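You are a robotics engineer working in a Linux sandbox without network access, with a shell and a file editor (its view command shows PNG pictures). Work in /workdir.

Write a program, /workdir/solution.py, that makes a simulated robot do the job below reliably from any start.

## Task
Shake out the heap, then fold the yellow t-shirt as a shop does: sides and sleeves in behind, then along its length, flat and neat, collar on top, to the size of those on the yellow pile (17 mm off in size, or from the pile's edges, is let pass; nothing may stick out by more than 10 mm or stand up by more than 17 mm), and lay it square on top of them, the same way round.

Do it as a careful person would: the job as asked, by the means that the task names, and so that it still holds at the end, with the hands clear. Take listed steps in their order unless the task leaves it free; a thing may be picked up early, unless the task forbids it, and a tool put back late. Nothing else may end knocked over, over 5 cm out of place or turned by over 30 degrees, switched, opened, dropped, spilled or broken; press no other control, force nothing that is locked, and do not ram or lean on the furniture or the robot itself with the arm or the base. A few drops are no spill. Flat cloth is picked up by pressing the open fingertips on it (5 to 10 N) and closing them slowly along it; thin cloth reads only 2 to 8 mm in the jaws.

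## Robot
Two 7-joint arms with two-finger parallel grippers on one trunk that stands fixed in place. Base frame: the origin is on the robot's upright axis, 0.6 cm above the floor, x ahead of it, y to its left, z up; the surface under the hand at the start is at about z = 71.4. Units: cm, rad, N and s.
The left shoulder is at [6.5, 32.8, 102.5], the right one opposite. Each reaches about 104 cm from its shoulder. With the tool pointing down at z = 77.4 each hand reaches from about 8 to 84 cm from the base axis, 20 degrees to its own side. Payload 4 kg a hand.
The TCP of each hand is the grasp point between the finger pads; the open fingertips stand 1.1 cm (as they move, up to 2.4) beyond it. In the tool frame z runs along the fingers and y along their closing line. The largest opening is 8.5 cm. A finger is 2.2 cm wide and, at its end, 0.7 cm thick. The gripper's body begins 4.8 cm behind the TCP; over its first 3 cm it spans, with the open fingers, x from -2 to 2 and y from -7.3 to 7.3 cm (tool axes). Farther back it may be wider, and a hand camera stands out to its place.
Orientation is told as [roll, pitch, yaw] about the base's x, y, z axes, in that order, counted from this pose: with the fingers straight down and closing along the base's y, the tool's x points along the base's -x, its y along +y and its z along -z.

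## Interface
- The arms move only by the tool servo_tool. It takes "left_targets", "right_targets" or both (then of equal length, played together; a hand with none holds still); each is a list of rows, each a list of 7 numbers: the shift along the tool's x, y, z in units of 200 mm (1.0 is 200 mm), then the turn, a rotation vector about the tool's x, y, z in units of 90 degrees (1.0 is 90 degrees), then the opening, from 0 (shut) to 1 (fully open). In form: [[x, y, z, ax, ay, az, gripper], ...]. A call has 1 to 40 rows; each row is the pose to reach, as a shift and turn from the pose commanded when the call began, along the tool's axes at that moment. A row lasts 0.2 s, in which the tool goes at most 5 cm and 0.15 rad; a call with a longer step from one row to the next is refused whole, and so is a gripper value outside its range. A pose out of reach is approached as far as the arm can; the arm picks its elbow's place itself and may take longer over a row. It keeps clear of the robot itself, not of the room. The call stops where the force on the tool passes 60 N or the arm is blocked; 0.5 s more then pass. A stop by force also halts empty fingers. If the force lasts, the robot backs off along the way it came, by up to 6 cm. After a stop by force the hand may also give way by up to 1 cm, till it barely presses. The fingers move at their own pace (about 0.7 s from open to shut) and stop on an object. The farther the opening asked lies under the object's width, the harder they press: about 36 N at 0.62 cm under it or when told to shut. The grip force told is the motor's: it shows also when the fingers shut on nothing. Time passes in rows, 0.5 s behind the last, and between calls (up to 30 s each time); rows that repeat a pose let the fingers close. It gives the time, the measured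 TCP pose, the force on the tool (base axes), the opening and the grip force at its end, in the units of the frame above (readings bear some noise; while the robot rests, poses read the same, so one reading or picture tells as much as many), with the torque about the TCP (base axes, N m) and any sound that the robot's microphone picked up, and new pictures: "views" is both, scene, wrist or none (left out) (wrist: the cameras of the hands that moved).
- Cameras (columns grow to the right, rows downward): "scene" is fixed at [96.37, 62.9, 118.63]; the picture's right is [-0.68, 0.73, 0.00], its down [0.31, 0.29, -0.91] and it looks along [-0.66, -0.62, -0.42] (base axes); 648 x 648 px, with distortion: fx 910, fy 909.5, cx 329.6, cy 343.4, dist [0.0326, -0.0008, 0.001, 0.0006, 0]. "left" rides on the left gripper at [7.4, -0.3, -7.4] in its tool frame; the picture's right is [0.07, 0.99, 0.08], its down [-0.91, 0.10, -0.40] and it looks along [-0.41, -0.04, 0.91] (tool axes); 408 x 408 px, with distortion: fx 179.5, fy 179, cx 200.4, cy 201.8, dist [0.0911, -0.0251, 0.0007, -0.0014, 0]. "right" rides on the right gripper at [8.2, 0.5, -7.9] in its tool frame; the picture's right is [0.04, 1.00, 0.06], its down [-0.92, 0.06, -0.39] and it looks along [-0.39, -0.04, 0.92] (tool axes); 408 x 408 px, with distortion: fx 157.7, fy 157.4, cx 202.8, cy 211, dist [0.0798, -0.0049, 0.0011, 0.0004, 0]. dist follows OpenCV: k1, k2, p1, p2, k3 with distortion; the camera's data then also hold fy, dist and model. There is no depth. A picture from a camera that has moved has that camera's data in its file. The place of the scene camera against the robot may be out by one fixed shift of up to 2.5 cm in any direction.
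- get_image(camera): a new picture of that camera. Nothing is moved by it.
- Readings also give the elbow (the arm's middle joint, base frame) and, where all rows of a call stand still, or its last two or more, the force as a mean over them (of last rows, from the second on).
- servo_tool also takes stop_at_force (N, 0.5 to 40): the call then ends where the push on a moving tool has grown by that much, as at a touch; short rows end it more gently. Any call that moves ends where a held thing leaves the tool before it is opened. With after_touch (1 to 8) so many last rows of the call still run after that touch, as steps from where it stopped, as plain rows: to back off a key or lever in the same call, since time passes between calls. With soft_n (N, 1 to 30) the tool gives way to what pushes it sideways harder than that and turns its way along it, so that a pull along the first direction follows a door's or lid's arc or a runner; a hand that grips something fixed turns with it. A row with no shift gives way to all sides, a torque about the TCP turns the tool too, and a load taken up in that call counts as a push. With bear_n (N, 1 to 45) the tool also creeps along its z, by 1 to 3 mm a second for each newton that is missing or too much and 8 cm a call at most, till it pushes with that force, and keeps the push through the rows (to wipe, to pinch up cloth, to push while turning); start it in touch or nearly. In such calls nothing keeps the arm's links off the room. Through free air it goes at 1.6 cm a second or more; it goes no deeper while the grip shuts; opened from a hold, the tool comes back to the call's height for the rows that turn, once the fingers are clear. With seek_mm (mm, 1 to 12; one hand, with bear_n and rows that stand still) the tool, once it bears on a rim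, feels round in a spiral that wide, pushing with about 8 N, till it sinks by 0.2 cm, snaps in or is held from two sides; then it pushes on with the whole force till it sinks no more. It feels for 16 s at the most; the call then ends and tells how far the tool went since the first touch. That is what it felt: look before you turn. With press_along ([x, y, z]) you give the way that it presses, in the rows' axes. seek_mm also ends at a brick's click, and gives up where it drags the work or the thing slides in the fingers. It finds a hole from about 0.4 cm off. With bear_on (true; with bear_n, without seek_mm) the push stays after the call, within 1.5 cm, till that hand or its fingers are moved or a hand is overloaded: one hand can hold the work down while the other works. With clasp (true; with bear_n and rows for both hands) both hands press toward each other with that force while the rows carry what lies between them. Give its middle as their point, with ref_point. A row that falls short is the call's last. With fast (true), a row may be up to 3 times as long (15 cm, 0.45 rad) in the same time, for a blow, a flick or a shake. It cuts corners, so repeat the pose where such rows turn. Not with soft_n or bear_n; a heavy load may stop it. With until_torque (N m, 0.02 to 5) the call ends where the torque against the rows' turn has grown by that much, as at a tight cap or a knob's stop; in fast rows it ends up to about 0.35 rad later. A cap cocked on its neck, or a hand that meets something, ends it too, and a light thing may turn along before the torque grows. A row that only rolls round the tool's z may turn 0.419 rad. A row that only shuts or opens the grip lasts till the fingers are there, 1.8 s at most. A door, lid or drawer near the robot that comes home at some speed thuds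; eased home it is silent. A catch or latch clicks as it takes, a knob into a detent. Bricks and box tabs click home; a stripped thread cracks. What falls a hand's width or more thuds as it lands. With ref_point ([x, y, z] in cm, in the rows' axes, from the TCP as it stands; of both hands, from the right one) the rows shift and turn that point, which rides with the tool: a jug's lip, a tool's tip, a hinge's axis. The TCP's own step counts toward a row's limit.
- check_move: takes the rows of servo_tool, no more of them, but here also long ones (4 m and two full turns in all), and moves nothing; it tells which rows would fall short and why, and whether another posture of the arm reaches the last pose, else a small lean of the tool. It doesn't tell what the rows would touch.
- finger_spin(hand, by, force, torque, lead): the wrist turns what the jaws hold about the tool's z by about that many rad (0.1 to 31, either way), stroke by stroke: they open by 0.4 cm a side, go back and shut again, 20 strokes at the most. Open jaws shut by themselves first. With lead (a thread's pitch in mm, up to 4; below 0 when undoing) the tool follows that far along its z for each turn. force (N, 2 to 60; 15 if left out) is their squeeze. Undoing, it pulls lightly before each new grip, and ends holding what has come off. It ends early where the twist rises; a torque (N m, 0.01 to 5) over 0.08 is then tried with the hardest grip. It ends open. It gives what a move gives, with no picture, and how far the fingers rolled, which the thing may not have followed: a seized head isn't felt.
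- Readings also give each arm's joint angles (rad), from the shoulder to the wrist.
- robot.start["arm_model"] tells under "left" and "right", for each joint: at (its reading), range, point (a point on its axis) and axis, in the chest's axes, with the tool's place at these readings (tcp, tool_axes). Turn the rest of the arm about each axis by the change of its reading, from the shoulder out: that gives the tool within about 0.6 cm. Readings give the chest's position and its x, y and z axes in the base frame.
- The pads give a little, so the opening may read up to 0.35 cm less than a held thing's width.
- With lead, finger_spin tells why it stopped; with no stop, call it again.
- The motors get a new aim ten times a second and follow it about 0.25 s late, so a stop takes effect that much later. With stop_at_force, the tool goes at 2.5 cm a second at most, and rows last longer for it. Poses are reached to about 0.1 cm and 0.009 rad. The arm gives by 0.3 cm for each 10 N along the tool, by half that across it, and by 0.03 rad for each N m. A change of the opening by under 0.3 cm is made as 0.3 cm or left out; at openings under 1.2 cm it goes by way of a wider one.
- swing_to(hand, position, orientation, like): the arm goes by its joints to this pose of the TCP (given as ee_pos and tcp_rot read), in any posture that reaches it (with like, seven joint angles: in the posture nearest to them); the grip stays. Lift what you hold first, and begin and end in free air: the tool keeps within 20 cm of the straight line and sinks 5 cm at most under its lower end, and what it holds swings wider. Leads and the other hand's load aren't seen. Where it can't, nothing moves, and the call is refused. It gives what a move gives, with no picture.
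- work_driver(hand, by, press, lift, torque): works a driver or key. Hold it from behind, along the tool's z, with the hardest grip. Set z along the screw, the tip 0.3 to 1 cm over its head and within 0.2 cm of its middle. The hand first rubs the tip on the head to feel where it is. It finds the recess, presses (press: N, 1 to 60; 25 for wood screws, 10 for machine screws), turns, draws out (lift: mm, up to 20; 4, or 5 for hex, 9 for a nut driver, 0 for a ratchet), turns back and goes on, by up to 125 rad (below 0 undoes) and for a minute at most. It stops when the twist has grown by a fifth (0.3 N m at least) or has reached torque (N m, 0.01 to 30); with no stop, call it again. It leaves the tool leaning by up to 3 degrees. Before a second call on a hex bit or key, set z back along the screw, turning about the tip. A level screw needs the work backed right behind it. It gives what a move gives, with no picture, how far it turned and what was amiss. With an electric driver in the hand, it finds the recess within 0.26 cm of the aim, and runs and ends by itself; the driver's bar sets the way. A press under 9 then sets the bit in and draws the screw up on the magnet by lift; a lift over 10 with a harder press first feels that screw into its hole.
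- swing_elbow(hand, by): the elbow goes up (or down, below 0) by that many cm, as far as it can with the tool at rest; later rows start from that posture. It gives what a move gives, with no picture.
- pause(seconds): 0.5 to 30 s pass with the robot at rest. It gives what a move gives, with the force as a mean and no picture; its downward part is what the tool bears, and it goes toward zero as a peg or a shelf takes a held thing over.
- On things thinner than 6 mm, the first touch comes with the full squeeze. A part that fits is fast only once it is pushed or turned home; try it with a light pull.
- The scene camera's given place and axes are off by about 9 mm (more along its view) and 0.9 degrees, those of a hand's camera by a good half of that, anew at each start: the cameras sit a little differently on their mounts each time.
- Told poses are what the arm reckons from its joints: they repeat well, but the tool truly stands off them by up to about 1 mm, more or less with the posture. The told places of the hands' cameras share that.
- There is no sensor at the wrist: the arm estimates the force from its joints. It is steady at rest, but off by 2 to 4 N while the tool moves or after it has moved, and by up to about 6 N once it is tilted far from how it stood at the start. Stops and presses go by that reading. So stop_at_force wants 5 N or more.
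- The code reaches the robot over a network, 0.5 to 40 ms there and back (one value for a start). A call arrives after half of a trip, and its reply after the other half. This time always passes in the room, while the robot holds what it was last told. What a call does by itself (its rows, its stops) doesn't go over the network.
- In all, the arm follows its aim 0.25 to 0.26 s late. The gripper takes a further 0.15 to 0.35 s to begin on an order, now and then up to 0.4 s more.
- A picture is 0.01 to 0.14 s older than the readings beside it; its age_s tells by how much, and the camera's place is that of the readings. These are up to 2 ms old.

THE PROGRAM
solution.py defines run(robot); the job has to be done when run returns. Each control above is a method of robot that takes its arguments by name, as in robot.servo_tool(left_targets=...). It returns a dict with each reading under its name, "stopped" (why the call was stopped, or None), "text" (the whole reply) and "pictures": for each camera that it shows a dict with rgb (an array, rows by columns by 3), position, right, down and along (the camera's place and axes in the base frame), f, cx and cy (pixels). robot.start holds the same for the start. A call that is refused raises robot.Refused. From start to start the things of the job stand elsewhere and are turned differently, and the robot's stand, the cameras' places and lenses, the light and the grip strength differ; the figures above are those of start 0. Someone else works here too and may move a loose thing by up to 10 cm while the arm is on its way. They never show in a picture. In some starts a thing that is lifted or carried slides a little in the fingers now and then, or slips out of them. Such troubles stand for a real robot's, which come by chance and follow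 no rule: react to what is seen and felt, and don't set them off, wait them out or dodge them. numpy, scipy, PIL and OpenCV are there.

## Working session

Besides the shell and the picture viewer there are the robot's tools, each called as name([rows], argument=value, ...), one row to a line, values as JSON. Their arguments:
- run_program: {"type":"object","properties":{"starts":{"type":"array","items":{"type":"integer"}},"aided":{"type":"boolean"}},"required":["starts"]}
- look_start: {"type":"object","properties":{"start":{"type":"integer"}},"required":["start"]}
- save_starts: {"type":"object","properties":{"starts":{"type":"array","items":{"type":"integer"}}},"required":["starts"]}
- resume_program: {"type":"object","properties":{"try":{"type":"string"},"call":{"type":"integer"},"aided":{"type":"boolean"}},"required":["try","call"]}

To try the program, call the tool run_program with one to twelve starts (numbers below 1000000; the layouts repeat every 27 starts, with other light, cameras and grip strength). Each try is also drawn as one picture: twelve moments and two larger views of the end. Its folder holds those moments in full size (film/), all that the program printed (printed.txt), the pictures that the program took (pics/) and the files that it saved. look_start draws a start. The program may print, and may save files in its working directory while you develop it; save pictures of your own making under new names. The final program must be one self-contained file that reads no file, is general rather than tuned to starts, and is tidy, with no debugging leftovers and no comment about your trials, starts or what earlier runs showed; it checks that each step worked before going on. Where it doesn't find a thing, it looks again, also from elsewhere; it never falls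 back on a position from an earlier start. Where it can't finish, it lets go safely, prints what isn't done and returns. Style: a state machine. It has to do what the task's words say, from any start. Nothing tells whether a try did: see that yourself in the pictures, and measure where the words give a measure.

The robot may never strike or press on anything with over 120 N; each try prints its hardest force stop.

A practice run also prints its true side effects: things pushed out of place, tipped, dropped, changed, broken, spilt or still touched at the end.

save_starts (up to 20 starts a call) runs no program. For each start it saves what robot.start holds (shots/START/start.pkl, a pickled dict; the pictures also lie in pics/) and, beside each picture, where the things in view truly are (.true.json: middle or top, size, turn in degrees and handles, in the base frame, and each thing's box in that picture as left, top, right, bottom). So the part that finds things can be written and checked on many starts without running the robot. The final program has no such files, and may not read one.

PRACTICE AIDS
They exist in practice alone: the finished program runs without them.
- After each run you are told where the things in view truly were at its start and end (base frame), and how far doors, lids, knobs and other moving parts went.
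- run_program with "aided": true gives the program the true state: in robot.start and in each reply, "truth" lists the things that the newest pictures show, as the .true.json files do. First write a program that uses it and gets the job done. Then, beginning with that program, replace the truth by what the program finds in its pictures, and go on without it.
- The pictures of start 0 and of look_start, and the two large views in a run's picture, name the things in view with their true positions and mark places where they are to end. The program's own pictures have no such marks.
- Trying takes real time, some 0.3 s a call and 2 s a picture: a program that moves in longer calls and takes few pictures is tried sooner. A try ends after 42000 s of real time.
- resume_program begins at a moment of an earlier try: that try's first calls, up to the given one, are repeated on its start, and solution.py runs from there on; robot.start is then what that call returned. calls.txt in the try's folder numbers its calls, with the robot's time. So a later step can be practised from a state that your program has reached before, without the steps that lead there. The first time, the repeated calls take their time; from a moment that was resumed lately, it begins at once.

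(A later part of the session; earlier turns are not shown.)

```bash
cd /workdir && cat src/s_states.py
```

```text
# ---------------------------------------------------------------- the job

FOLDED = np.array([22.3, 18.5])           # length and width of a shirt on the pile
FOLDED_PRINT = np.array([-4.5, 0.8])      # the middle of its print
HEM_SHORT = 2.8          # how far short of the collar's tips the hem is to end
CURL = 0.8               # how far outside a side's crease the fold is aimed
HEM_BITE = 2.5
MOST_LOOKS = 30


def blend(a, b, share, turn):
    """The frame that share of the way from a to b, which differ by that turn."""
    return Frame(a.origin + share * (b.origin - a.origin), a.angle + share * turn)


def arc(xy, crease, land):
    """The course that folds a held point over a crease (a frame on it that points the way of the fold)."""
    radius = -crease.into(xy)[0]
    return [Stop(xy + crease.ahead * radius * (t + (1 - np.cos(np.pi * t)) / 2),
                 np.sin(np.pi * t) * (0.8 * radius + 0.3) + land * t, over=t) for t in np.arange(1, 7) / 6]


class Folding(Hands):
    """The state machine. Each state is a method that gives the next state, or None at the end."""

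    def __init__(self, robot):
        super().__init__(robot)
        self.place = None         # where the shirt is to lie flat, front down
        self.blot = None          # the cloth as last seen
        self.shirt = None         # the shirt's own frame as last seen
        self.laid = []            # where the hands last laid it down
        self.shaken = False
        self.face_up = True
        self.looks = self.troubles = 0
        self.done = False

    def work(self, state):
        """Runs the states; after a step that fails, the shirt is put down and looked at anew."""
        while state:
            mark(self, state)  #DEV
            try:
                state = state()
            except (Trouble, self.robot.Refused) as trouble:
                print(f"{state.__name__}: {trouble}")
                self.troubles += 1
                if state == self.finish:
                    return
                hopeless = self.place is None or self.troubles > V['troubles'] or self.looks > V['looks']
                state = self.finish if hopeless else self.recover

    # -- seeing the cloth

    def look(self, xy=None, span=54.0, height=0.3, hand=None, park=True):
        """Finds the cloth in a picture that takes in so much of the table round a place."""
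        xy = self.place.out((21, 0)) if xy is None else xy
        pile = np.c_[np.tile(self.pile.out(rectangle(24, 20)), (2, 1)), [self.z] * 4 + [self.pile_z] * 4]
        near = self.nearer_hand(xy)
        for h, wider in ((hand, 0), (hand, 8)) if hand else ((near, 0), (other(near), 0), (near, 10)):
            turn = np.clip(wrap(self.table.edge.angle - self.arm[h].bearing(xy)), -0.6, 0.6)
            view = self.overlook(h, xy, span + wider, turn, park)
            self.blot = view and find_cloth(view, self.centre, self.z + height, pile)
            if self.blot:
                if park: snap(self)  #DEV
                return self.blot
        raise Trouble("the shirt wasn't seen")

    def is_face_up(self, flat):
        """Whether the front of the shirt's lower part faces up; as believed where that can't be seen."""
        if self.blot.grid.area(self.blot.inked) < 3:
            return self.face_up and not flat
        return self.blot.grid.area(self.blot.wheels) > 0.8

    # -- states

    def survey(self):
        self.look_round()
        self.calibrate_cameras()
        heap = self.map_table()
        self.touch_table(heap)
        self.place = self.choose_place()
        save_survey(self, heap)  #DEV
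        return self.sort_out

    def choose_place(self):
        """The best place for the flat shirt: collar at the near edge, clear of things, hem in reach."""
        edge = self.table.edge

        def cost(place):
            rim = self.table.off_things(place.out(RIM))
            reach = max(np.linalg.norm(place.out((2, -8 * SIDE[h])) - self.arm[h].shoulder[:2]) for h in HANDS)
            ledge = edge.into(place.out([[41.6, 9.3], [41.6, -9.3]]))[:, 0].min()
            return (2 * max(0, 3.5 - rim[RIM[:, 0] > 20].min()) + 2 * max(0, 4 - rim[RIM[:, 0] < 20].min())
                    + 0.05 * max(0, reach - 88) ** 2 + 1.5 * max(0, 0.5 - ledge) ** 2 + 0.3 * ledge
                    + 20 * wrap(place.angle + np.pi - edge.angle) ** 2)

        middle = edge.into(self.centre)[1]
        return min((Frame(edge.out((v, middle + u)), edge.angle + np.pi + turn) for v, u, turn
                    in product(np.arange(40, 46, 0.5), np.arange(-12, 12.1, 0.5), np.arange(-0.2, 0.21, 0.1))), key=cost)

    def sort_out(self):
        """Looks how the shirt lies, and picks what brings it nearer to lying flat on its front."""
        self.looks += 1
        if self.looks > V['looks']:
            raise Trouble("the shirt wouldn't come to lie neatly")
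        blot = self.look()
        agreement, self.shirt = blot.hem()
        print('SEEN area %.0f hem %.2f ink %.1f/%.1f' % (blot.area, agreement, blot.grid.area(blot.inked), blot.grid.area(blot.wheels)))  #DEV
        if not self.shaken or blot.area < 600:
            return self.shake_out
        if agreement < 0.87:
            return self.lift_by_tips
        body = blot.fit(BODY_RIM, self.shirt)
        flat = blot.agreement(BODY_RIM, body) > 0.8 and abs(body.into(self.shirt.origin)[0]) < 2.5
        self.face_up = self.is_face_up(flat)
        print('   flat %.2f up %s rolled %.1f off' % (blot.agreement(BODY_RIM, body), self.face_up, body.into(self.shirt.origin)[0]), self.place.into(body.origin), np.degrees(wrap(body.angle - self.place.angle)))  #DEV
        if not flat or self.face_up or abs(wrap(body.angle - self.place.angle)) > 0.25 \
                or np.linalg.norm(body.origin - self.place.origin) > 5:
            return self.lift_by_hem
        self.shirt = body
        return self.fold_first_side

    def shake_out(self):
        """Shakes the shirt from one hand, then from its lowest end, and takes the end that is lowest then."""
        blot = self.blot
        tip = blot.outline[np.argmax(np.linalg.norm(blot.outline - blot.middle, axis=1)
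                                     + 3 * np.minimum(self.table.grid.read(self.table.room, blot.outline), 6))]
        hand = self.nearer_hand(tip)
        self.take_end(hand, tip, park=True)
        self.trail(hand)
        self.let_go(hand)
        self.go({hand: self.parked(hand, self.centre), other(hand): self.raised(other(hand), self.at[other(hand)], self.z + 20)}, step=9)
        self.trail(other(hand))
        self.shaken = True
        return self.spread

    def take_end(self, hand, tip, park=False):
        grip = self.grip_at(tip, self.blot.inward(tip), 3.0, strict=0.3)
        for _, p, shut in self.pinches(hand, grip):
            if park or self.clearance({hand: p}) > 2:
                return self.pinch({hand: [p, shut]}, park)
        raise Trouble("the shirt's end can't be reached")

    def trail(self, hand):
        """Shakes the held shirt, trails it over the table, and takes its last end with the other hand."""
        line = Frame(self.place.out((22, 0)), self.table.edge.angle + SIDE[hand] * np.pi / 2)
        self.carry({hand: self.raised(hand, self.at[hand], self.z + 22)},
                   {hand: self.carrying(hand, line.out((-12, 0)), 58)}, step=9)
        self.shake(hand)
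        self.carry({hand: self.carrying(hand, line.out((-14, 0)), 50)},
                   {hand: self.carrying(hand, line.out((23, 0)), 17)}, step=6)
        outline = self.look(line.out((-8, 0)), 40, 0.6, other(hand), park=False).outline
        away = outline - self.at[hand][:2]
        self.take_end(other(hand), outline[np.argmax(np.linalg.norm(away, axis=1) * (away @ line.ahead < 0))])

    def lift_by_tips(self):
        """Takes two far corners, other than the pair that it was laid down by."""
        tips = self.blot.tips(2.5)
        fresh = [all(np.linalg.norm(tip - xy) > 9 for xy in self.laid) for tip in tips]
        pairs = [(np.linalg.norm(tips[a] - tips[b]), a, b) for a, b in combinations(range(len(tips)), 2)
                 if fresh[a] or fresh[b]]
        for distance, *pair in sorted(pairs, reverse=True)[:3]:
            ends = sorted((tips[k] for k in pair), key=lambda tip: -tip @ self.table.edge.left)
            grips = [self.grip_at(tip, self.blot.inward(tip), 2.6, strict=0.5) for tip in ends]
            turn = wrap(angle_of(self.table.edge.left) - angle_of(ends[0] - ends[1]))
            paths = distance > 34 and self.plan(grips, [[Stop(g.xy, 20, turn, 0)] for g in grips],
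                                                self.table.edge.ahead, HANDS)
            if paths:
                self.pinch(paths)
                return self.spread
        return self.shake_out

    def spread(self):
        """Stretches and shakes the shirt between both hands, and draws it over the near edge onto the table."""
        span = (self.at["left"] - self.at["right"])[:3]
        start = Frame((self.at["left"] + self.at["right"]) / 2, angle_of(span) - np.pi / 2)
        edge = self.table.edge
        lane = Frame(edge.out((0, edge.into(self.place.out((22, 0)))[1])), edge.angle)
        turn, width = wrap(edge.angle - start.angle), np.linalg.norm(span) - 3
        yaws = {h: self.at[h][YAW] for h in HANDS}

        def station(ahead, height, share=1.0, aside=0.0, narrower=0.0):
            frame = blend(start, Frame(lane.out((ahead, aside)), 0), share, turn)
            return self.carrying_pair(frame, width - narrower, height, {h: yaws[h] + share * turn for h in HANDS})

        def crowding(end):
            aside, narrower = end
            room = self.table.off_things(lane.out([[33, aside + s * (width - narrower) / 2] for s in (1, -1)]))
            return 4 * np.maximum(6.5 - room, 0).sum() + narrower + 0.7 * abs(aside)

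        self.carry(*[station(6, 20 + 28 * share, share) for share in np.linspace(0, 1, 4)], step=8)
        self.shake(*HANDS)
        while width < 52 and (self.force("right") - self.force("left"))[:2] @ edge.left < 8:
            width += 2
            self.carry(station(6, 48))
        width -= 2
        print('WIDTH', width)  #DEV
        self.carry(station(6, 48))
        self.shake(*HANDS)
        aside, narrower = min(product(range(-7, 8), range(11)), key=crowding)
        print('END', aside, narrower)  #DEV
        self.carry(station(-6, 44, aside=aside), station(-3, 12, aside=aside), station(26, 10, aside=aside),
                   station(33, 4, aside=aside, narrower=narrower))
        self.laid, self.face_up = [self.at[h][:2] for h in HANDS], True
        self.let_go(*HANDS)
        return self.sort_out

    def hem_plan(self, hem, corners, goal, over, by_edge):
        """Paths that take the shirt by its hem's corners and lay it in the goal, turned over or not."""
        grips = [self.grip_at(*corner, HEM_BITE) for corner in corners]
        way = -1 if over else 1
        turn = wrap(angle_of(way * goal.ahead) - hem.angle)
        if abs(turn) > 2.3:
            return None
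        inset = HEM_BITE / np.sqrt(2)
        back = self.table.edge.into(goal.origin)[0]
        laying = ([(back - 6, 48), (back + 5, 44), (back + 3, 12), (back / 2, 9)] if by_edge else [(26, 48), (26, 36), (15, 18)])
        laying = [(*s, 0.5) for s in laying] + [(inset + 5, 5, 0.2 + 0.6 * over), (inset, 0.8, over)]
        frames = [Frame(goal.out((x, 0)), hem.angle + turn) for x, _, _ in laying]
        start = Frame(hem.out((9, 0)), hem.angle)
        courses = []
        for side in (1, -1):
            held = (0, side * (HEM[1] - inset))
            courses.append([Stop(blend(start, frames[0], share, turn).out(held), height, share * turn)
                            for share, height in ((0, 16), (0.25, 32), (0.6, 44))]
                           + [Stop(frame.out(held), height, turn, part)
                              for frame, (_, height, part) in zip(frames, laying)])
        return self.plan(grips, courses, hem.ahead)

    def lift_by_hem(self):
        """Lays the shirt on its front in its place; or sideways first, where the hands have to change corners."""
        corners = [self.blot.corner(self.shirt, HEM * m) for m in (1, MIRROR)]
        goal = self.place
        paths = self.hem_plan(self.shirt, corners, goal, self.face_up, True)
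        sign = SIDE[self.nearer_hand(self.centre)]
        for turn in sign * np.array([-1.5, -1.7, -1.9, 1.5, 1.3, 1.7, -1.3]):
            if not paths:
                goal = Frame(self.place.out((24, 0)) - 15 * heading(self.place.angle + turn), self.place.angle + turn)
                later = [(goal.out(HEM * m), unit(goal.out((1, -1) * m) - goal.origin)) for m in (np.ones(2), MIRROR)]
                paths = (self.hem_plan(goal, later, self.place, False, True)
                         and self.hem_plan(self.shirt, corners, goal, self.face_up, False))
                print('SIDEWAYS', turn, bool(paths))  #DEV
        if not paths:
            return self.lift_by_tips
        self.pinch(paths)
        self.follow(paths, 0, 4, step=8)
        if goal is self.place:
            self.shake(*HANDS)
        self.follow(paths, 4)
        self.laid, self.face_up = [self.at[h][:2] for h in HANDS], False
        self.wipe_off({h: unit(np.sign(goal.into(self.at[h][:2])[1]) * goal.left - goal.ahead) for h in HANDS})
        return self.sort_out

    def fold(self, grips, crease, landings):
        """Folds the gripped cloth over a crease, with a hand for each grip, and sets it down at these heights."""
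        way = crease.ahead
        paths = self.plan(grips, [arc(g.xy, crease, land) for g, land in zip(grips, landings)], way)
        if not paths:
            raise Trouble("the fold is out of reach")
        self.pinch(paths)
        self.follow(paths, 0, 3, step=3.0)
        self.follow(paths, 3, step=3.0)
        self.wipe_off({h: 2 * (g.inward @ way) * way - g.inward for h, g in zip(paths, grips)})

    def fold_side(self, side, line):
        """Folds in a side and its sleeve along a line of the shirt's frame."""
        shirt, blot, flip = self.shirt, self.blot, np.array([1, side])
        outward = side * shirt.left
        low, high = shirt.out(line) + CURL * outward
        corner, inward = blot.corner(shirt, HEM * flip)
        cuff = blot.farthest(outward, shirt.out(SLEEVE * flip), 7)
        grips = [self.grip_at(corner, unit(inward - 0.3 * outward), 3.5, giving_way=shirt.ahead),
                 self.grip_at(cuff, blot.inward(cuff), 3.0, strict=0.5)]
        self.fold(grips, Frame(low, angle_of(high - low) - side * np.pi / 2), (1.1, 1.3))

    def fold_first_side(self):
        """Folds in the side that is toward the pile."""
        self.fold_side(1, CREASE)
        rim = RIM[(RIM[:, 1] < 7) & (RIM[:, 1] > -16)]
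        self.shirt = self.look(self.shirt.out((21, 0)), height=0.5).fit(rim, self.shirt)
        print('SIDE', self.blot.agreement(rim, self.shirt), profile(self.blot, self.shirt, (2, 10, 20, 30, 38)))  #DEV
        if self.blot.agreement(rim, self.shirt) < 0.7 or np.abs(self.blot.flank(self.shirt, CREASE) - CREASE).max() > 2:
            raise Trouble("the first side doesn't lie neatly")
        return self.fold_second_side

    def fold_second_side(self):
        """Folds in the other side, at the pile's width from the first crease."""
        self.fold_side(-1, self.blot.flank(self.shirt, CREASE) - CREASE * [0, 2])
        strip, length, width = self.look(self.shirt.out((21, 0)), height=0.9).box(self.shirt.angle)
        print('STRIP', length, width, self.blot.excess(strip, length, width), profile(self.blot, self.shirt, (2, 10, 20, 30, 38)))  #DEV
        if abs(width - FOLDED[1]) > 2 or length < 40 or self.blot.excess(strip, length, width) > 2:
            raise Trouble("the second side doesn't lie neatly")
        return self.fold_length

    def end_grips(self, frame, aside, bite, thick):
        """Grips through all layers on the rear end of a folded piece, so far to each side of its middle line."""
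        grips = []
        for side in (1, -1):
            line = frame.out(np.linspace((-30, side * aside), (0, side * aside), 300))
            xy = line[np.argmax(self.blot.inside(line) > 0)] + bite * frame.ahead
            grips.append(Grip(xy, unit(frame.ahead - 0.3 * side * frame.left), max(4.8, bite + 1.4), 0.6, thick))
        return grips

    def fold_length(self):
        """Folds the hem onto the shoulders."""
        strip, _, width = self.blot.box(self.shirt.angle)
        self.fold(self.end_grips(strip, width / 2 - V['in2'], 2.8, 0.35),
                  Frame(strip.out((-V['short'] / 2, 0)), strip.angle), (V['land2'], V['land2']))
        self.shirt = Frame(strip.out((FOLDED[0] / 2, 0)), strip.angle)
        return self.draw_from_edge

    def measure_fold(self):
        """Finds the folded shirt and checks its shape; gives its length."""
        self.shirt, *size = self.look(self.shirt.origin, 42, 1.5).box(self.shirt.angle)
        print('PACKET', *size, self.blot.excess(self.shirt, *size), profile(self.blot, self.shirt, (-8, -4, 0, 4, 8)))  #DEV
        if np.abs(size - FOLDED).max() > V['tol'] + 1.4 or self.blot.excess(self.shirt, *size) > V['tol'] + 1.1:
            raise Trouble("the fold isn't neat")
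        return size[0]

    def draw_from_edge(self):
        """Draws the folded shirt away from the table's edge, so that fingers have room before its collar."""
        length = self.measure_fold()
        packet = self.shirt
        way = 5.5 - self.table.edge.into(packet.out((length / 2, 0)))[0]
        if way > 2:
            grip = self.grip_at(packet.out((-length / 2, 0)), packet.ahead, 2.8, 2.0, 0.3)
            paths = self.plan([grip], [[Stop(grip.xy - d * packet.ahead, 0.8, 0, 0) for d in (0.5, way)]], packet.ahead)
            if not paths:
                raise Trouble("the fold is out of reach")
            self.pinch(paths)
            self.follow(paths, step=1.5)
            self.wipe_off({h: -packet.ahead for h in paths}, 1.0, 3.5)
        return self.stack

    def find_pile(self):
        for hand, distance in ((self.nearer_hand(self.pile.origin), 34), ("left", 50), ("right", 50)):
            view = self.watch(hand, self.pile.origin, self.pile_z, distance)
            for spots in find_prints(view, self.pile.origin, 70, self.pile_z) if view else []:
                seen = Frame.matching(PRINT_SPOTS, spots)
                if np.abs(self.pile.out(PRINT_SPOTS) - spots).max() > 0.6:
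                    self.pile = seen
                return
        raise Trouble("the pile wasn't seen")

    def stack(self):
        """Takes the folded shirt by its shoulders, and lays it over onto the pile."""
        self.find_pile()
        self.measure_fold()
        packet = Frame(self.shirt.origin, self.shirt.angle + np.pi)
        grips = self.end_grips(packet, 6.3, V['bite4'], 0.8)
        turn, top = wrap(self.pile.angle - packet.angle), self.pile_z - self.z
        courses = []
        for grip in grips:
            x, y = packet.into(grip.xy)
            courses.append([Stop(packet.out((x + ahead, y)), height, 0, over)
                            for ahead, height, over in ((3, 7, 0.2), (10, 16, 0.4), (17, 25, 0.5))]
                           + [Stop(self.pile.out((ahead, y)), top + height, turn, over)
                              for ahead, height, over in ((-15, 23, 0.5), (-15, 16.5, 0.5), (-3, 12, 0.65), (4, 6, 0.85),
                                                          (V['more4'] - x, V['land4'], 1.0))])
        paths = self.plan(grips, courses, packet.ahead)
        if not paths:
            raise Trouble("the pile is out of reach")
        self.pinch(paths)
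        self.follow(paths, 0, 3, step=3.0)
        self.follow(paths, 3, 6, step=3.5)
        self.follow(paths, 6, step=2.0)
        self.wipe_off({h: unit(self.pile.ahead + 0.2 * s * self.pile.left) for h, s in zip(paths, (1, -1))}, 3.0)
        return self.check

    def check(self):
        """Looks whether the shirt lies square on the pile, print up and the same way round."""
        near = self.nearer_hand(self.pile.origin)
        for hand, span in ((near, 44), (other(near), 44), (near, 52)):
            view = self.overlook(hand, self.pile.origin, span)
            self.blot = blot = view and find_cloth(view, self.pile.origin, self.pile_z + 1.8, None)
            if blot:
                break
        else:
            raise Trouble("the pile wasn't seen")
        snap(self); stereo(self)  #DEV
        top, length, width = blot.box(self.pile.angle)  #DEV
        print('RESULT', self.pile.into(top.origin), np.degrees(top.angle - self.pile.angle), length, width, blot.excess(self.pile, *FOLDED), blot.excess(top, length, width), blot.grid.area(blot.inked), blot.inked.any() and self.pile.into(blot.grid.middle(blot.inked)), profile(blot, self.pile, (-8, -4, 0, 4, 8)))  #DEV
        self.done = (blot.excess(self.pile, *FOLDED) < V['tol'] + 1.6 and blot.grid.area(blot.inked) > 35
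                     and np.linalg.norm(self.pile.into(blot.grid.middle(blot.inked)) - FOLDED_PRINT) < 3)
        return self.finish if self.done else self.take_back

    def take_back(self):
        """Takes a shirt that lies badly off the pile again."""
        hand = self.nearer_hand(self.pile.origin)
        grip = Grip(self.pile.out((5, 0)), self.pile.ahead, 4.0, 0.0, 0.0)
        for _, p, shut in self.pinches(hand, grip, floor=self.pile_z - self.z + 1.5)[:1]:
            self.pinch({hand: [p, shut]})
        raise Trouble("the shirt didn't lie neatly on the pile")

    def recover(self):
        """Brings what the hands still hold over the middle of the table, and lets it go there."""
        hands = [h for h in HANDS if self.holds(h)]
        if hands:
            hand = hands[0]
            self.let_go(other(hand))
            self.go({h: self.raised(h, self.at[h], max(self.at[h][Z], self.z + 12)) for h in HANDS})
            self.travel({other(hand): self.parked(other(hand), self.centre)})
            self.go({hand: self.raised(hand, self.at[hand], self.z + 50)},
                    *({hand: self.carrying(hand, self.centre, height)} for height in (55, 10)), step=7)
        self.let_go(*HANDS)
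        return self.sort_out

    def finish(self):
        """Lets go, takes the hands clear, and says what is left undone."""
        if any(self.holds(h) for h in HANDS):
            self.recover()
        if self.centre is not None:
            self.travel({h: self.parked(h, self.centre) for h in HANDS})


def run(robot):
    job = Folding(robot)
    job.work(job.survey)
    print("The shirt lies folded on the pile." if job.done else "Not done: the shirt isn't folded and on the pile.")
```

```bash
cd /workdir && cat src/n_hands.py src/m_bench.py
```

```text
# ---------------------------------------------------------------- handling cloth

# Where the inner fingertip comes down, the way from there into the cloth, the opening,
# how much the closing direction matters, and how thick the cloth lies there.
Grip = namedtuple("Grip", "xy inward gap strict thick")

# Where a held point goes and how high over the table, how far the cloth has been turned
# by then, how far it has been turned over (0.5 while it hangs), and how the fingers lean.
Stop = namedtuple("Stop", "xy height turn over lean", defaults=(0.0, 0.5, (0.0, 0.0)))

LEANS = [np.arange(*limits) for limits in ((0, 0.24, 0.05), (0.25, 0.69, 0.05), (0.7, 1.06, 0.05), (-0.25, -0.64, -0.05))]
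MOST_TURN = 2.7
APPROACH = 7.0           # the height from which two hands come down to a pinch


class Hands(Bench):
    """Plans and plays pinches, and the ways that the pinched cloth is carried."""

    def body_height(self, hand, p):
        middles, radii = self.arm[hand].balls(p)
        return (middles[2:12, 2] - radii[2:12]).min() - self.z

    def crowding(self, hand, p, height):
        """How far the hand's body reaches into other things, if these are that high."""
        middles, radii = (part[2:12] for part in self.arm[hand].balls(p))
        over = np.maximum(middles[:, 2] - self.z - height, 0)
        aside = np.maximum(self.table.off_things(middles[:, :2]), 0)
        return max(0.0, (radii - np.hypot(over, aside)).max())

    def pinches(self, hand, grip, floor=0.0):
        """(cost, open pose, shut pose) of the ways to take a grip, cheapest first."""
        arm, found = self.arm[hand], []
        bearing = arm.bearing(grip.xy)
        for off, side in product(np.radians(np.arange(-75, 76, 15)), (1, -1)):
            closing = heading(angle_of(grip.inward) + off)
            turn = wrap(angle_of(closing) + side * np.pi / 2 - bearing)
            for leans in LEANS if abs(turn) < MOST_TURN else ():
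                for lean in leans:
                    tilt = lean * heading(bearing + turn) + grip.thick / grip.gap * closing
                    p = pose(grip.xy - closing * grip.gap / 2, self.z + floor + np.sin(abs(lean)), bearing + turn,
                             tilt, grip.gap)
                    if arm.reaches(p) and arm.reaches(changed(p, 3)):
                        p = set_down(p, self.z + floor)
                        found.append((grip.strict * off ** 2 + lean ** 2 + 0.02 * turn ** 2,
                                      p, changed(p, gap=0.0, shift=closing * grip.gap / 2)))
                        break
        if not floor:
            found = [(cost + 0.03 * self.crowding(hand, p, 10.0), p, shut) for cost, p, shut in found
                     if self.table.off_things(fingertips(p)[:, :2]).min() > 0.3 and self.table.edge.into(p[:2])[0] > 0.3
                     and self.crowding(hand, p, 4.0) < 0.3 and self.body_height(hand, p) > 0]
        return sorted(found, key=lambda f: f[0])

    def holding(self, hand, stop, yaw, lean):
        """A pose in reach that holds cloth at the stop, or None."""
        arm = self.arm[hand]
        if abs(yaw - arm.bearing(stop.xy)) > MOST_TURN:
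            return None
        p = arm.leaning(pose(stop.xy, self.z + stop.height, yaw, lean + stop.lean), 1.6)
        if p is None or not arm.reaches(p):
            return None
        p = changed(set_down(changed(p, gap=1.5), p[Z]), gap=0.0)
        return p if self.body_height(hand, p) > min(stop.height - 1.0, 5.0) else None

    def dodging(self, hand, stop, beside, spread):
        """The lean that takes a wrist away from the other arm, whose hand is at the stop beside."""
        shoulder = self.arm[other(hand)].shoulder[:2]
        line = Frame(shoulder, angle_of(beside.xy - shoulder))
        along, aside = line.into(stop.xy) - line.into(beside.xy)
        if along > 0:
            return unit(beside.xy - stop.xy) * np.clip(0.035 * (spread - np.hypot(along, aside)), 0, 0.7)
        lean = np.clip(0.035 * (spread - SIDE[hand] * aside), 0, 0.9)
        return lean * unit(-SIDE[hand] * line.left - along / 15 * heading(self.arm[hand].bearing(stop.xy)))

    def carries(self, hand, pinches, course, dodges, toward, most):
        """(cost, poses, balls) of the best ways to carry a pinch along the course.

        As far as it can, the hand turns and leans with the cloth between its pads, so that this is
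        bent but not wrung; `toward` points from the held edge into the cloth.
        """
        cloth, trials = Frame((0, 0), angle_of(toward)), []
        for cost, p, shut in pinches:
            closing, lean = unit(cloth.into((shut - p)[:2])), cloth.into(p[LEAN_X:GAP])
            twist, slant = -2 * angle_of(closing), angle_of(closing) + lean @ across(closing)
            for turned, leant in ((1, 1), (1, 0.5), (1, 0), (0.7, 0), (0.35, 0), (0, 0))[:6 if abs(twist) > 0.6 else 3]:
                hanging = leant * np.sign(slant) * np.clip(abs(slant) - 0.3, 0, 0.9)
                wrung = 0.25 * (twist * (1 - turned)) ** 2 + 0.4 * (slant - hanging) ** 2
                trials.append((cost + wrung + 0.03 * (twist * turned) ** 2, p, shut, twist * turned, leant * lean, hanging))
        found = []
        for cost, p, shut, twist, lying, hanging in sorted(trials, key=lambda t: t[0]):
            path = [p, shut]
            for stop, dodge in zip(course, dodges):
                flat = 1 - 2 * stop.over
                lean = Frame((0, 0), cloth.angle + stop.turn).out(lying * (flat, abs(flat)) + (0, (1 - abs(flat)) * hanging))
                lean += unit(dodge) * max(0, unit(dodge) @ (dodge - lean))
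                path.append(self.holding(hand, stop, p[YAW] + stop.turn + stop.over * twist, lean))
                if path[-1] is None:
                    break
            else:
                halfway = [(a + b) / 2 for a, b in zip(path[1:], path[2:])]
                over = self.raised(hand, p, self.z + APPROACH)
                found.append((cost, path, [self.arm[hand].balls(q) for q in path + halfway + [over]]))
                if len(found) == most:
                    break
        return found

    def plan(self, grips, courses, toward, hands=None):
        """The poses, from the pinch on, of the hands that best take these grips along their courses; or None."""
        orders = [hands] if hands else list(permutations(HANDS, len(grips)))
        pinches = {(h, k): self.pinches(h, grips[k]) for order in orders for k, h in enumerate(order)}
        for spread in (20, 27, 34, 42) if len(grips) > 1 else (0,):
            options = []
            for order in orders:
                ways = []
                for k, h in enumerate(order):
                    leans = [self.dodging(h, *stops, spread) for stops in zip(courses[k], courses[-1 - k])]
                    ways.append(self.carries(h, pinches[h, k], courses[k], leans, toward, 50 if spread else 1))
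                far = sum(np.linalg.norm(g.xy - self.arm[h].shoulder[:2]) for g, h in zip(grips, order))
                options += [(sum(w[0] for w in choice) + 0.002 * far, order, choice) for choice in product(*ways)]
            for cost, order, choice in sorted(options, key=lambda o: o[0]):
                if not spread or all(room_between(*balls) > 1.5 for balls in zip(choice[0][2], choice[1][2])):
                    print('PLAN %.2f' % cost, spread, *[(h, w[1][0][:6], w[1][:5][-1][3:6], w[1][-1][3:6]) for h, w in zip(order, choice)])  #DEV
                    self.cost = cost, spread  #DEV
                    return {h: w[1] for h, w in zip(order, choice)}
        return None

    def grip_at(self, tip, inward, bite, strict=0.6, thick=0.13, giving_way=None):
        """A grip on a corner or edge; deeper in, or along the way given, where other things leave no room."""
        gap = bite + 1.2
        for moved in np.arange(0.0, 6.0, 0.5):
            xy = tip + bite * inward + moved * (inward if giving_way is None else giving_way)
            if self.table.off_things(xy - (gap + 0.7) * inward)[0] > 1.0 \
                    and self.table.edge.into(xy - gap / 2 * inward)[0] > 0.5:
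                break
        return Grip(xy, inward, gap, strict, thick)

    def pinch(self, paths, park=True):
        """Takes the cloth at the start of each path; a hand that misses tries again farther in."""
        idle = {h: self.parked(h, self.centre) for h in HANDS if park and h not in paths}
        self.travel({**idle, **{h: path[0] for h, path in paths.items()}}, APPROACH if len(paths) > 1 else SAFE)
        ways = {h: unit((path[1] - path[0])[:2]) for h, path in paths.items()}
        missing = list(paths)
        for deeper in (0.0, 0.7, 1.5):
            self.nip({h: changed(paths[h][0], gap=paths[h][0][GAP] + deeper, shift=deeper / 2 * ways[h])
                      for h in missing}, ways)
            snap(self)  #DEV
            missing = [h for h in paths if self.opening(h) < (0.18 if deeper < 1 else 0.1)]
            if not missing:
                return
            print('MISSED', missing)  #DEV
            self.let_go(*missing, gap=2.0)
            self.go({h: changed(self.at[h], 2.5) for h in missing})
        raise Trouble("a pinch took no cloth")

    def nip(self, poses, ways):
        """Presses the open fingertips on the cloth, and shuts the outer finger along it against the inner one."""
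        above, shutting = {}, {}
        for h, p in poses.items():
            along = tool_frame(p)[1][:, 2]
            above[h] = changed(p, 0.2 - 0.6 * along[2], shift=-0.6 * along[:2])
        self.carry({h: changed(p, 3.0) for h, p in above.items()}, {"step": 1.1, **above}, empty=True)
        self.play({h: [p] * 5 for h, p in above.items()}, bear_n=8)
        for h, p in poses.items():
            sink = np.clip(self.at[h][Z] - p[Z] - 0.1, 0, 0.2)
            shutting[h] = [changed(self.at[h], -sink, gap * p[GAP], moved * p[GAP] * ways[h])
                           for gap, moved in ((0.8, 0.0), (0.6, 0.12), (0.45, 0.27), (0.33, 0.4), (0.0, 0.4))]
        self.play(shutting)

    def holds(self, hand):
        return self.at[hand][GAP] == 0 and self.opening(hand) > 0.06

    def carry(self, *stations, step=4.6, empty=False):
        """Goes through the stations, and checks that the hands got there with what they hold."""
        arrived = self.go(*stations, step=step)
        if not empty and not all(self.holds(h) for h in HANDS if h in stations[-1]):
            raise Trouble("the cloth slipped out of a hand")
        off = max(np.linalg.norm(self.at[h][:3] - stations[-1][h][:3]) for h in HANDS if h in stations[-1])
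        if not arrived and off > 1.5:
            raise Trouble("a hand didn't get to its place")

    def follow(self, paths, first=0, last=None, step=4.6):
        """Carries the pinched cloth through these stops of its course."""
        stations = [dict(zip(paths, poses)) for poses in zip(*paths.values())][2:]
        self.carry(*stations[first:last], step=step)
        snap(self)  #DEV

    def let_go(self, *hands, gap=4.5):
        self.play({h: [changed(self.at[h], gap=gap)] for h in hands})

    def wipe_off(self, ways, length=2.0, gap=2.5):
        """Opens a little and strokes the pinched cloth flat, each hand along its way."""
        self.let_go(*ways, gap=gap)
        ends = {h: self.raised(h, changed(self.at[h], shift=length * way), self.at[h][Z]) for h, way in ways.items()}
        self.go({"step": 1.0, **ends}, {"step": 2.0, **{h: self.raised(h, p, p[Z] + 4) for h, p in ends.items()}})
        snap(self)  #DEV

    def carrying(self, hand, xy, height, yaw=None, lean=(0.0, 0.0)):
        """A pose in reach that holds cloth high over a place."""
        arm = self.arm[hand]
        bearing = arm.bearing(xy)
        turn = 0.0 if yaw is None else np.clip(yaw - bearing, -2.5, 2.5)
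        p = arm.leaning(pose(xy, self.z + height, bearing + turn, lean), 1.6)
        if p is None:
            raise Trouble("a place is out of reach")
        return p

    def carrying_pair(self, frame, width, height, yaws):
        """Poses that hold cloth left and right of a frame, with the wrists spread as far as the arms need."""
        for spread in np.arange(0.0, 0.81, 0.05):
            poses = {h: self.carrying(h, frame.out((0, SIDE[h] * width / 2)), height, yaws[h],
                                      -SIDE[h] * spread * frame.left) for h in HANDS}
            if self.clearance(poses) > 2.5:
                return poses
        raise Trouble("the arms are in each other's way")

    def shake(self, *hands, by=9.0):
        """Two quick strokes down and up, unless a joint would have to swing far for them."""
        ends = [[self.arm[h].joints(changed(self.at[h], dz)) for dz in (-1, -by)] for h in hands]
        if all(a is not None and b is not None and np.abs(a - b)[::2].max() < 0.5 for a, b in ends):
            self.play({h: [changed(self.at[h], dz) for dz in (-by, 0, -by, 0, 0)] for h in hands}, fast=True)
        else: print('NOSHAKE', ends)  #DEV


# ---------------------------------------------------------------- working at the table

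PILE_HEIGHT = 3.6        # of the top shirt's print over the table, until both are measured
SAFE = 16.0              # the height at which empty hands pass over everything on the table
SIDE = {"left": 1.0, "right": -1.0}


class Bench(Motion):
    """The robot at its table, and what it has found there."""

    def __init__(self, robot):
        super().__init__(robot)
        self.eye = {h: Eye() for h in HANDS}
        self.z = 71.8
        self.pile_z = self.z + PILE_HEIGHT
        self.pile = self.table = None
        self.centre = None
        self.sightings = []

    def picture(self, hand):
        view = View(self.robot.get_image(camera=hand)["pictures"][hand], self.eye[hand], self.axes(hand))
        view.eye.outer_slope = view.outer_slope()
        return view

    def parked(self, hand, busy):
        """Where a hand waits while the other works at the given place."""
        arm = self.arm[hand]
        bearing = SIDE[hand] * np.clip(SIDE[hand] * arm.bearing(busy) + 0.95, -0.2, 1.15)
        return pose(arm.shoulder[:2] + 42 * heading(bearing), self.z + 32, bearing, gap=self.at[hand][GAP])

    def travel(self, goals, least=SAFE):
        """Takes empty hands to their goals or over them, as high as the arms leave each other room for."""
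        def lifted(poses, lowest):
            for height in np.linspace(SAFE, lowest, 4):
                high = {h: self.raised(h, p, max(p[Z], self.z + height)) for h, p in poses.items()}
                if self.clearance(high) > 2:
                    break
            return high

        low = lifted({h: self.at[h] for h in goals if self.at[h][Z] < self.z + SAFE - 1}, 7.0)
        over = lifted(goals, least)
        stations = ([low] if low else []) + self.in_turn({**self.at, **low}, over)
        if not self.go(*stations, step=9):
            for h, p in over.items():
                if np.abs(self.at[h] - p)[:GAP].max() > 0.5:
                    self.swing(h, p)

    def in_turn(self, start, goals):
        """Stations to the goals: both hands at once, or one after the other where that leaves more room."""
        def room(stations):
            least, now = 6.0, start
            for station in stations:
                goal = {**now, **station}
                for t in (0.25, 0.5, 0.75, 1.0):
                    least = min(least, self.clearance({h: now[h] + t * (goal[h] - now[h]) for h in HANDS}))
                now = goal
            return least

        singly = [{h: p} for h, p in goals.items()]
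        return max([[goals], singly, singly[::-1]], key=room)

    def raised(self, hand, p, z):
        q = changed(p, z - p[Z])
        leant = self.arm[hand].leaning(q)
        return q if leant is None else leant

    def watch(self, hand, xy, z, distance, turn=0.0, aside=(0.0, 0.0), park=True):
        """A picture of a place from above, or None where the hand can't get there."""
        p = self.arm[hand].watching(np.r_[xy, z], distance, turn, aside)
        if p is None or p[Z] < self.z + 13:
            return None
        goals = {hand: p, other(hand): self.parked(other(hand), xy)} if park else {hand: p}
        if self.clearance(goals) < 3:
            return None
        self.travel(goals)
        self.rest()
        return self.picture(hand)

    def overlook(self, hand, xy, span, turn=0.0, park=True):
        """A picture that takes in so much of the table round a place, or None."""
        outer = self.eye[hand].outer_slope
        return self.watch(hand, xy, self.z, span / (outer + INNER_SLOPE), turn, ((outer - INNER_SLOPE) / 2, 0), park)

    def nearer_hand(self, xy):
        return min(HANDS, key=lambda h: np.linalg.norm(self.arm[h].shoulder[:2] - xy))

    def look_round(self):
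        """Finds the pile and the heap roughly."""
        for h in sorted(HANDS, key=lambda h: -SIDE[h] * self.at[h][Y]):
            self.swing(h, pose((42, 36 * SIDE[h]), self.z + 36, 0.0, gap=FULL_OPENING))
        views = []
        for hand, xy in (("left", (60, 20)), ("right", (60, -20)), ("right", (60, 10)), ("left", (60, -10)),
                         ("right", (48, -52)), ("left", (48, 52))):
            views.append(self.watch(hand, np.array(xy, float), self.z, 52))
            if views[-1] is None:
                views.pop()
                continue
            for spots in find_prints(views[-1], xy, 100, self.pile_z):
                self.pile = self.pile or Frame.matching(PRINT_SPOTS, spots)
            if self.pile and len(views) > 1:
                for view in views:
                    learn_colours(view, self.pile, self.pile_z)
                self.centre = find_heap(views, self.pile, self.z)
                if self.centre is not None:
                    return
        raise Trouble("the heap and the pile weren't both found")

    def calibrate_cameras(self):
        """Looks at the pile's print from all sides, which fixes the cameras' mounts and the pile's place."""
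        sightings = []
        for farther in (0, 5, -3):
            for hand in HANDS:
                for distance, turn, aside in ((30, 0, (0, 0)), (34, 1.2, (0, 0.3)), (42, 2.4, (0.1, -0.2)),
                                              (34, -1.2, (0, -0.3)), (29, -2.4, (0, 0))):
                    view = self.watch(hand, self.pile.origin, self.pile_z, distance + farther, turn, aside)
                    for spots in find_prints(view, self.pile.origin, 60, self.pile_z) if view else []:
                        self.pile = Frame.matching(PRINT_SPOTS, spots)
                        learn_colours(view, self.pile, self.pile_z)
                        sightings = [s for s in sightings if np.abs(s.spots - spots).max() < 4]
                        sightings.append(Sighting(view, spots, view.pixels(np.c_[spots, [self.pile_z] * 3])))
            fit = calibrate(sightings, self.pile_z) if len(sightings) >= 6 else None
            if fit:
                self.pile, self.pile_z = Frame.matching(PRINT_SPOTS, fit[0]), fit[1]
                self.z, self.sightings = self.pile_z - PILE_HEIGHT, sightings
                return
            sightings = sightings[-3:]
        raise Trouble("the pile couldn't be measured")

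    def map_table(self):
        views = [self.overlook(h, self.centre + farther * unit(self.centre), 58)
                 for h, farther in (("right", 5), ("right", -10), ("left", 5))]
        views = [v for v in views if v]
        heap = find_heap(views, self.pile, self.z)
        if heap is None:
            raise Trouble("the heap wasn't found again")
        self.table = table = Table(views, heap, self.z)
        grid = table.grid
        reach = np.max([np.linalg.norm(grid.points - self.arm[h].shoulder[:2], axis=2) for h in HANDS], 0)
        merit = np.minimum(table.room, 23) - 0.1 * reach
        self.centre = grid.points.reshape(-1, 2)[np.argmax(merit)].astype(float)
        return heap

    def touch_table(self, heap):
        """Feels the table's height beside the heap."""
        grid = self.table.grid
        room = np.minimum(self.table.room, np.linalg.norm(grid.points - heap, axis=2) - 13)
        merit = np.minimum(room, 9) - 0.05 * np.linalg.norm(grid.points - 0.7 * self.centre, axis=2)
        xy = grid.points.reshape(-1, 2)[np.argmax(merit)].astype(float)
        hand = self.nearer_hand(xy)
        p = self.raised(hand, pose(xy, 0, self.arm[hand].bearing(xy), gap=1.5), self.z + 1.0)
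        self.travel({hand: p, other(hand): self.parked(other(hand), xy)})
        self.go({hand: changed(p, 2)}, {hand: p, "step": 0.7})
        self.play({hand: [p] * 10}, bear_n=9)
        felt = fingertips(self.measured(hand))[:, 2].min()
        self.go({hand: changed(p, 6)})
        if abs(felt - self.z) < 1.0:
            self.z = felt
            fit = calibrate(self.sightings, self.pile_z, felt + PILE_HEIGHT)
            if fit:
                self.pile, self.pile_z = Frame.matching(PRINT_SPOTS, fit[0]), fit[1]
```

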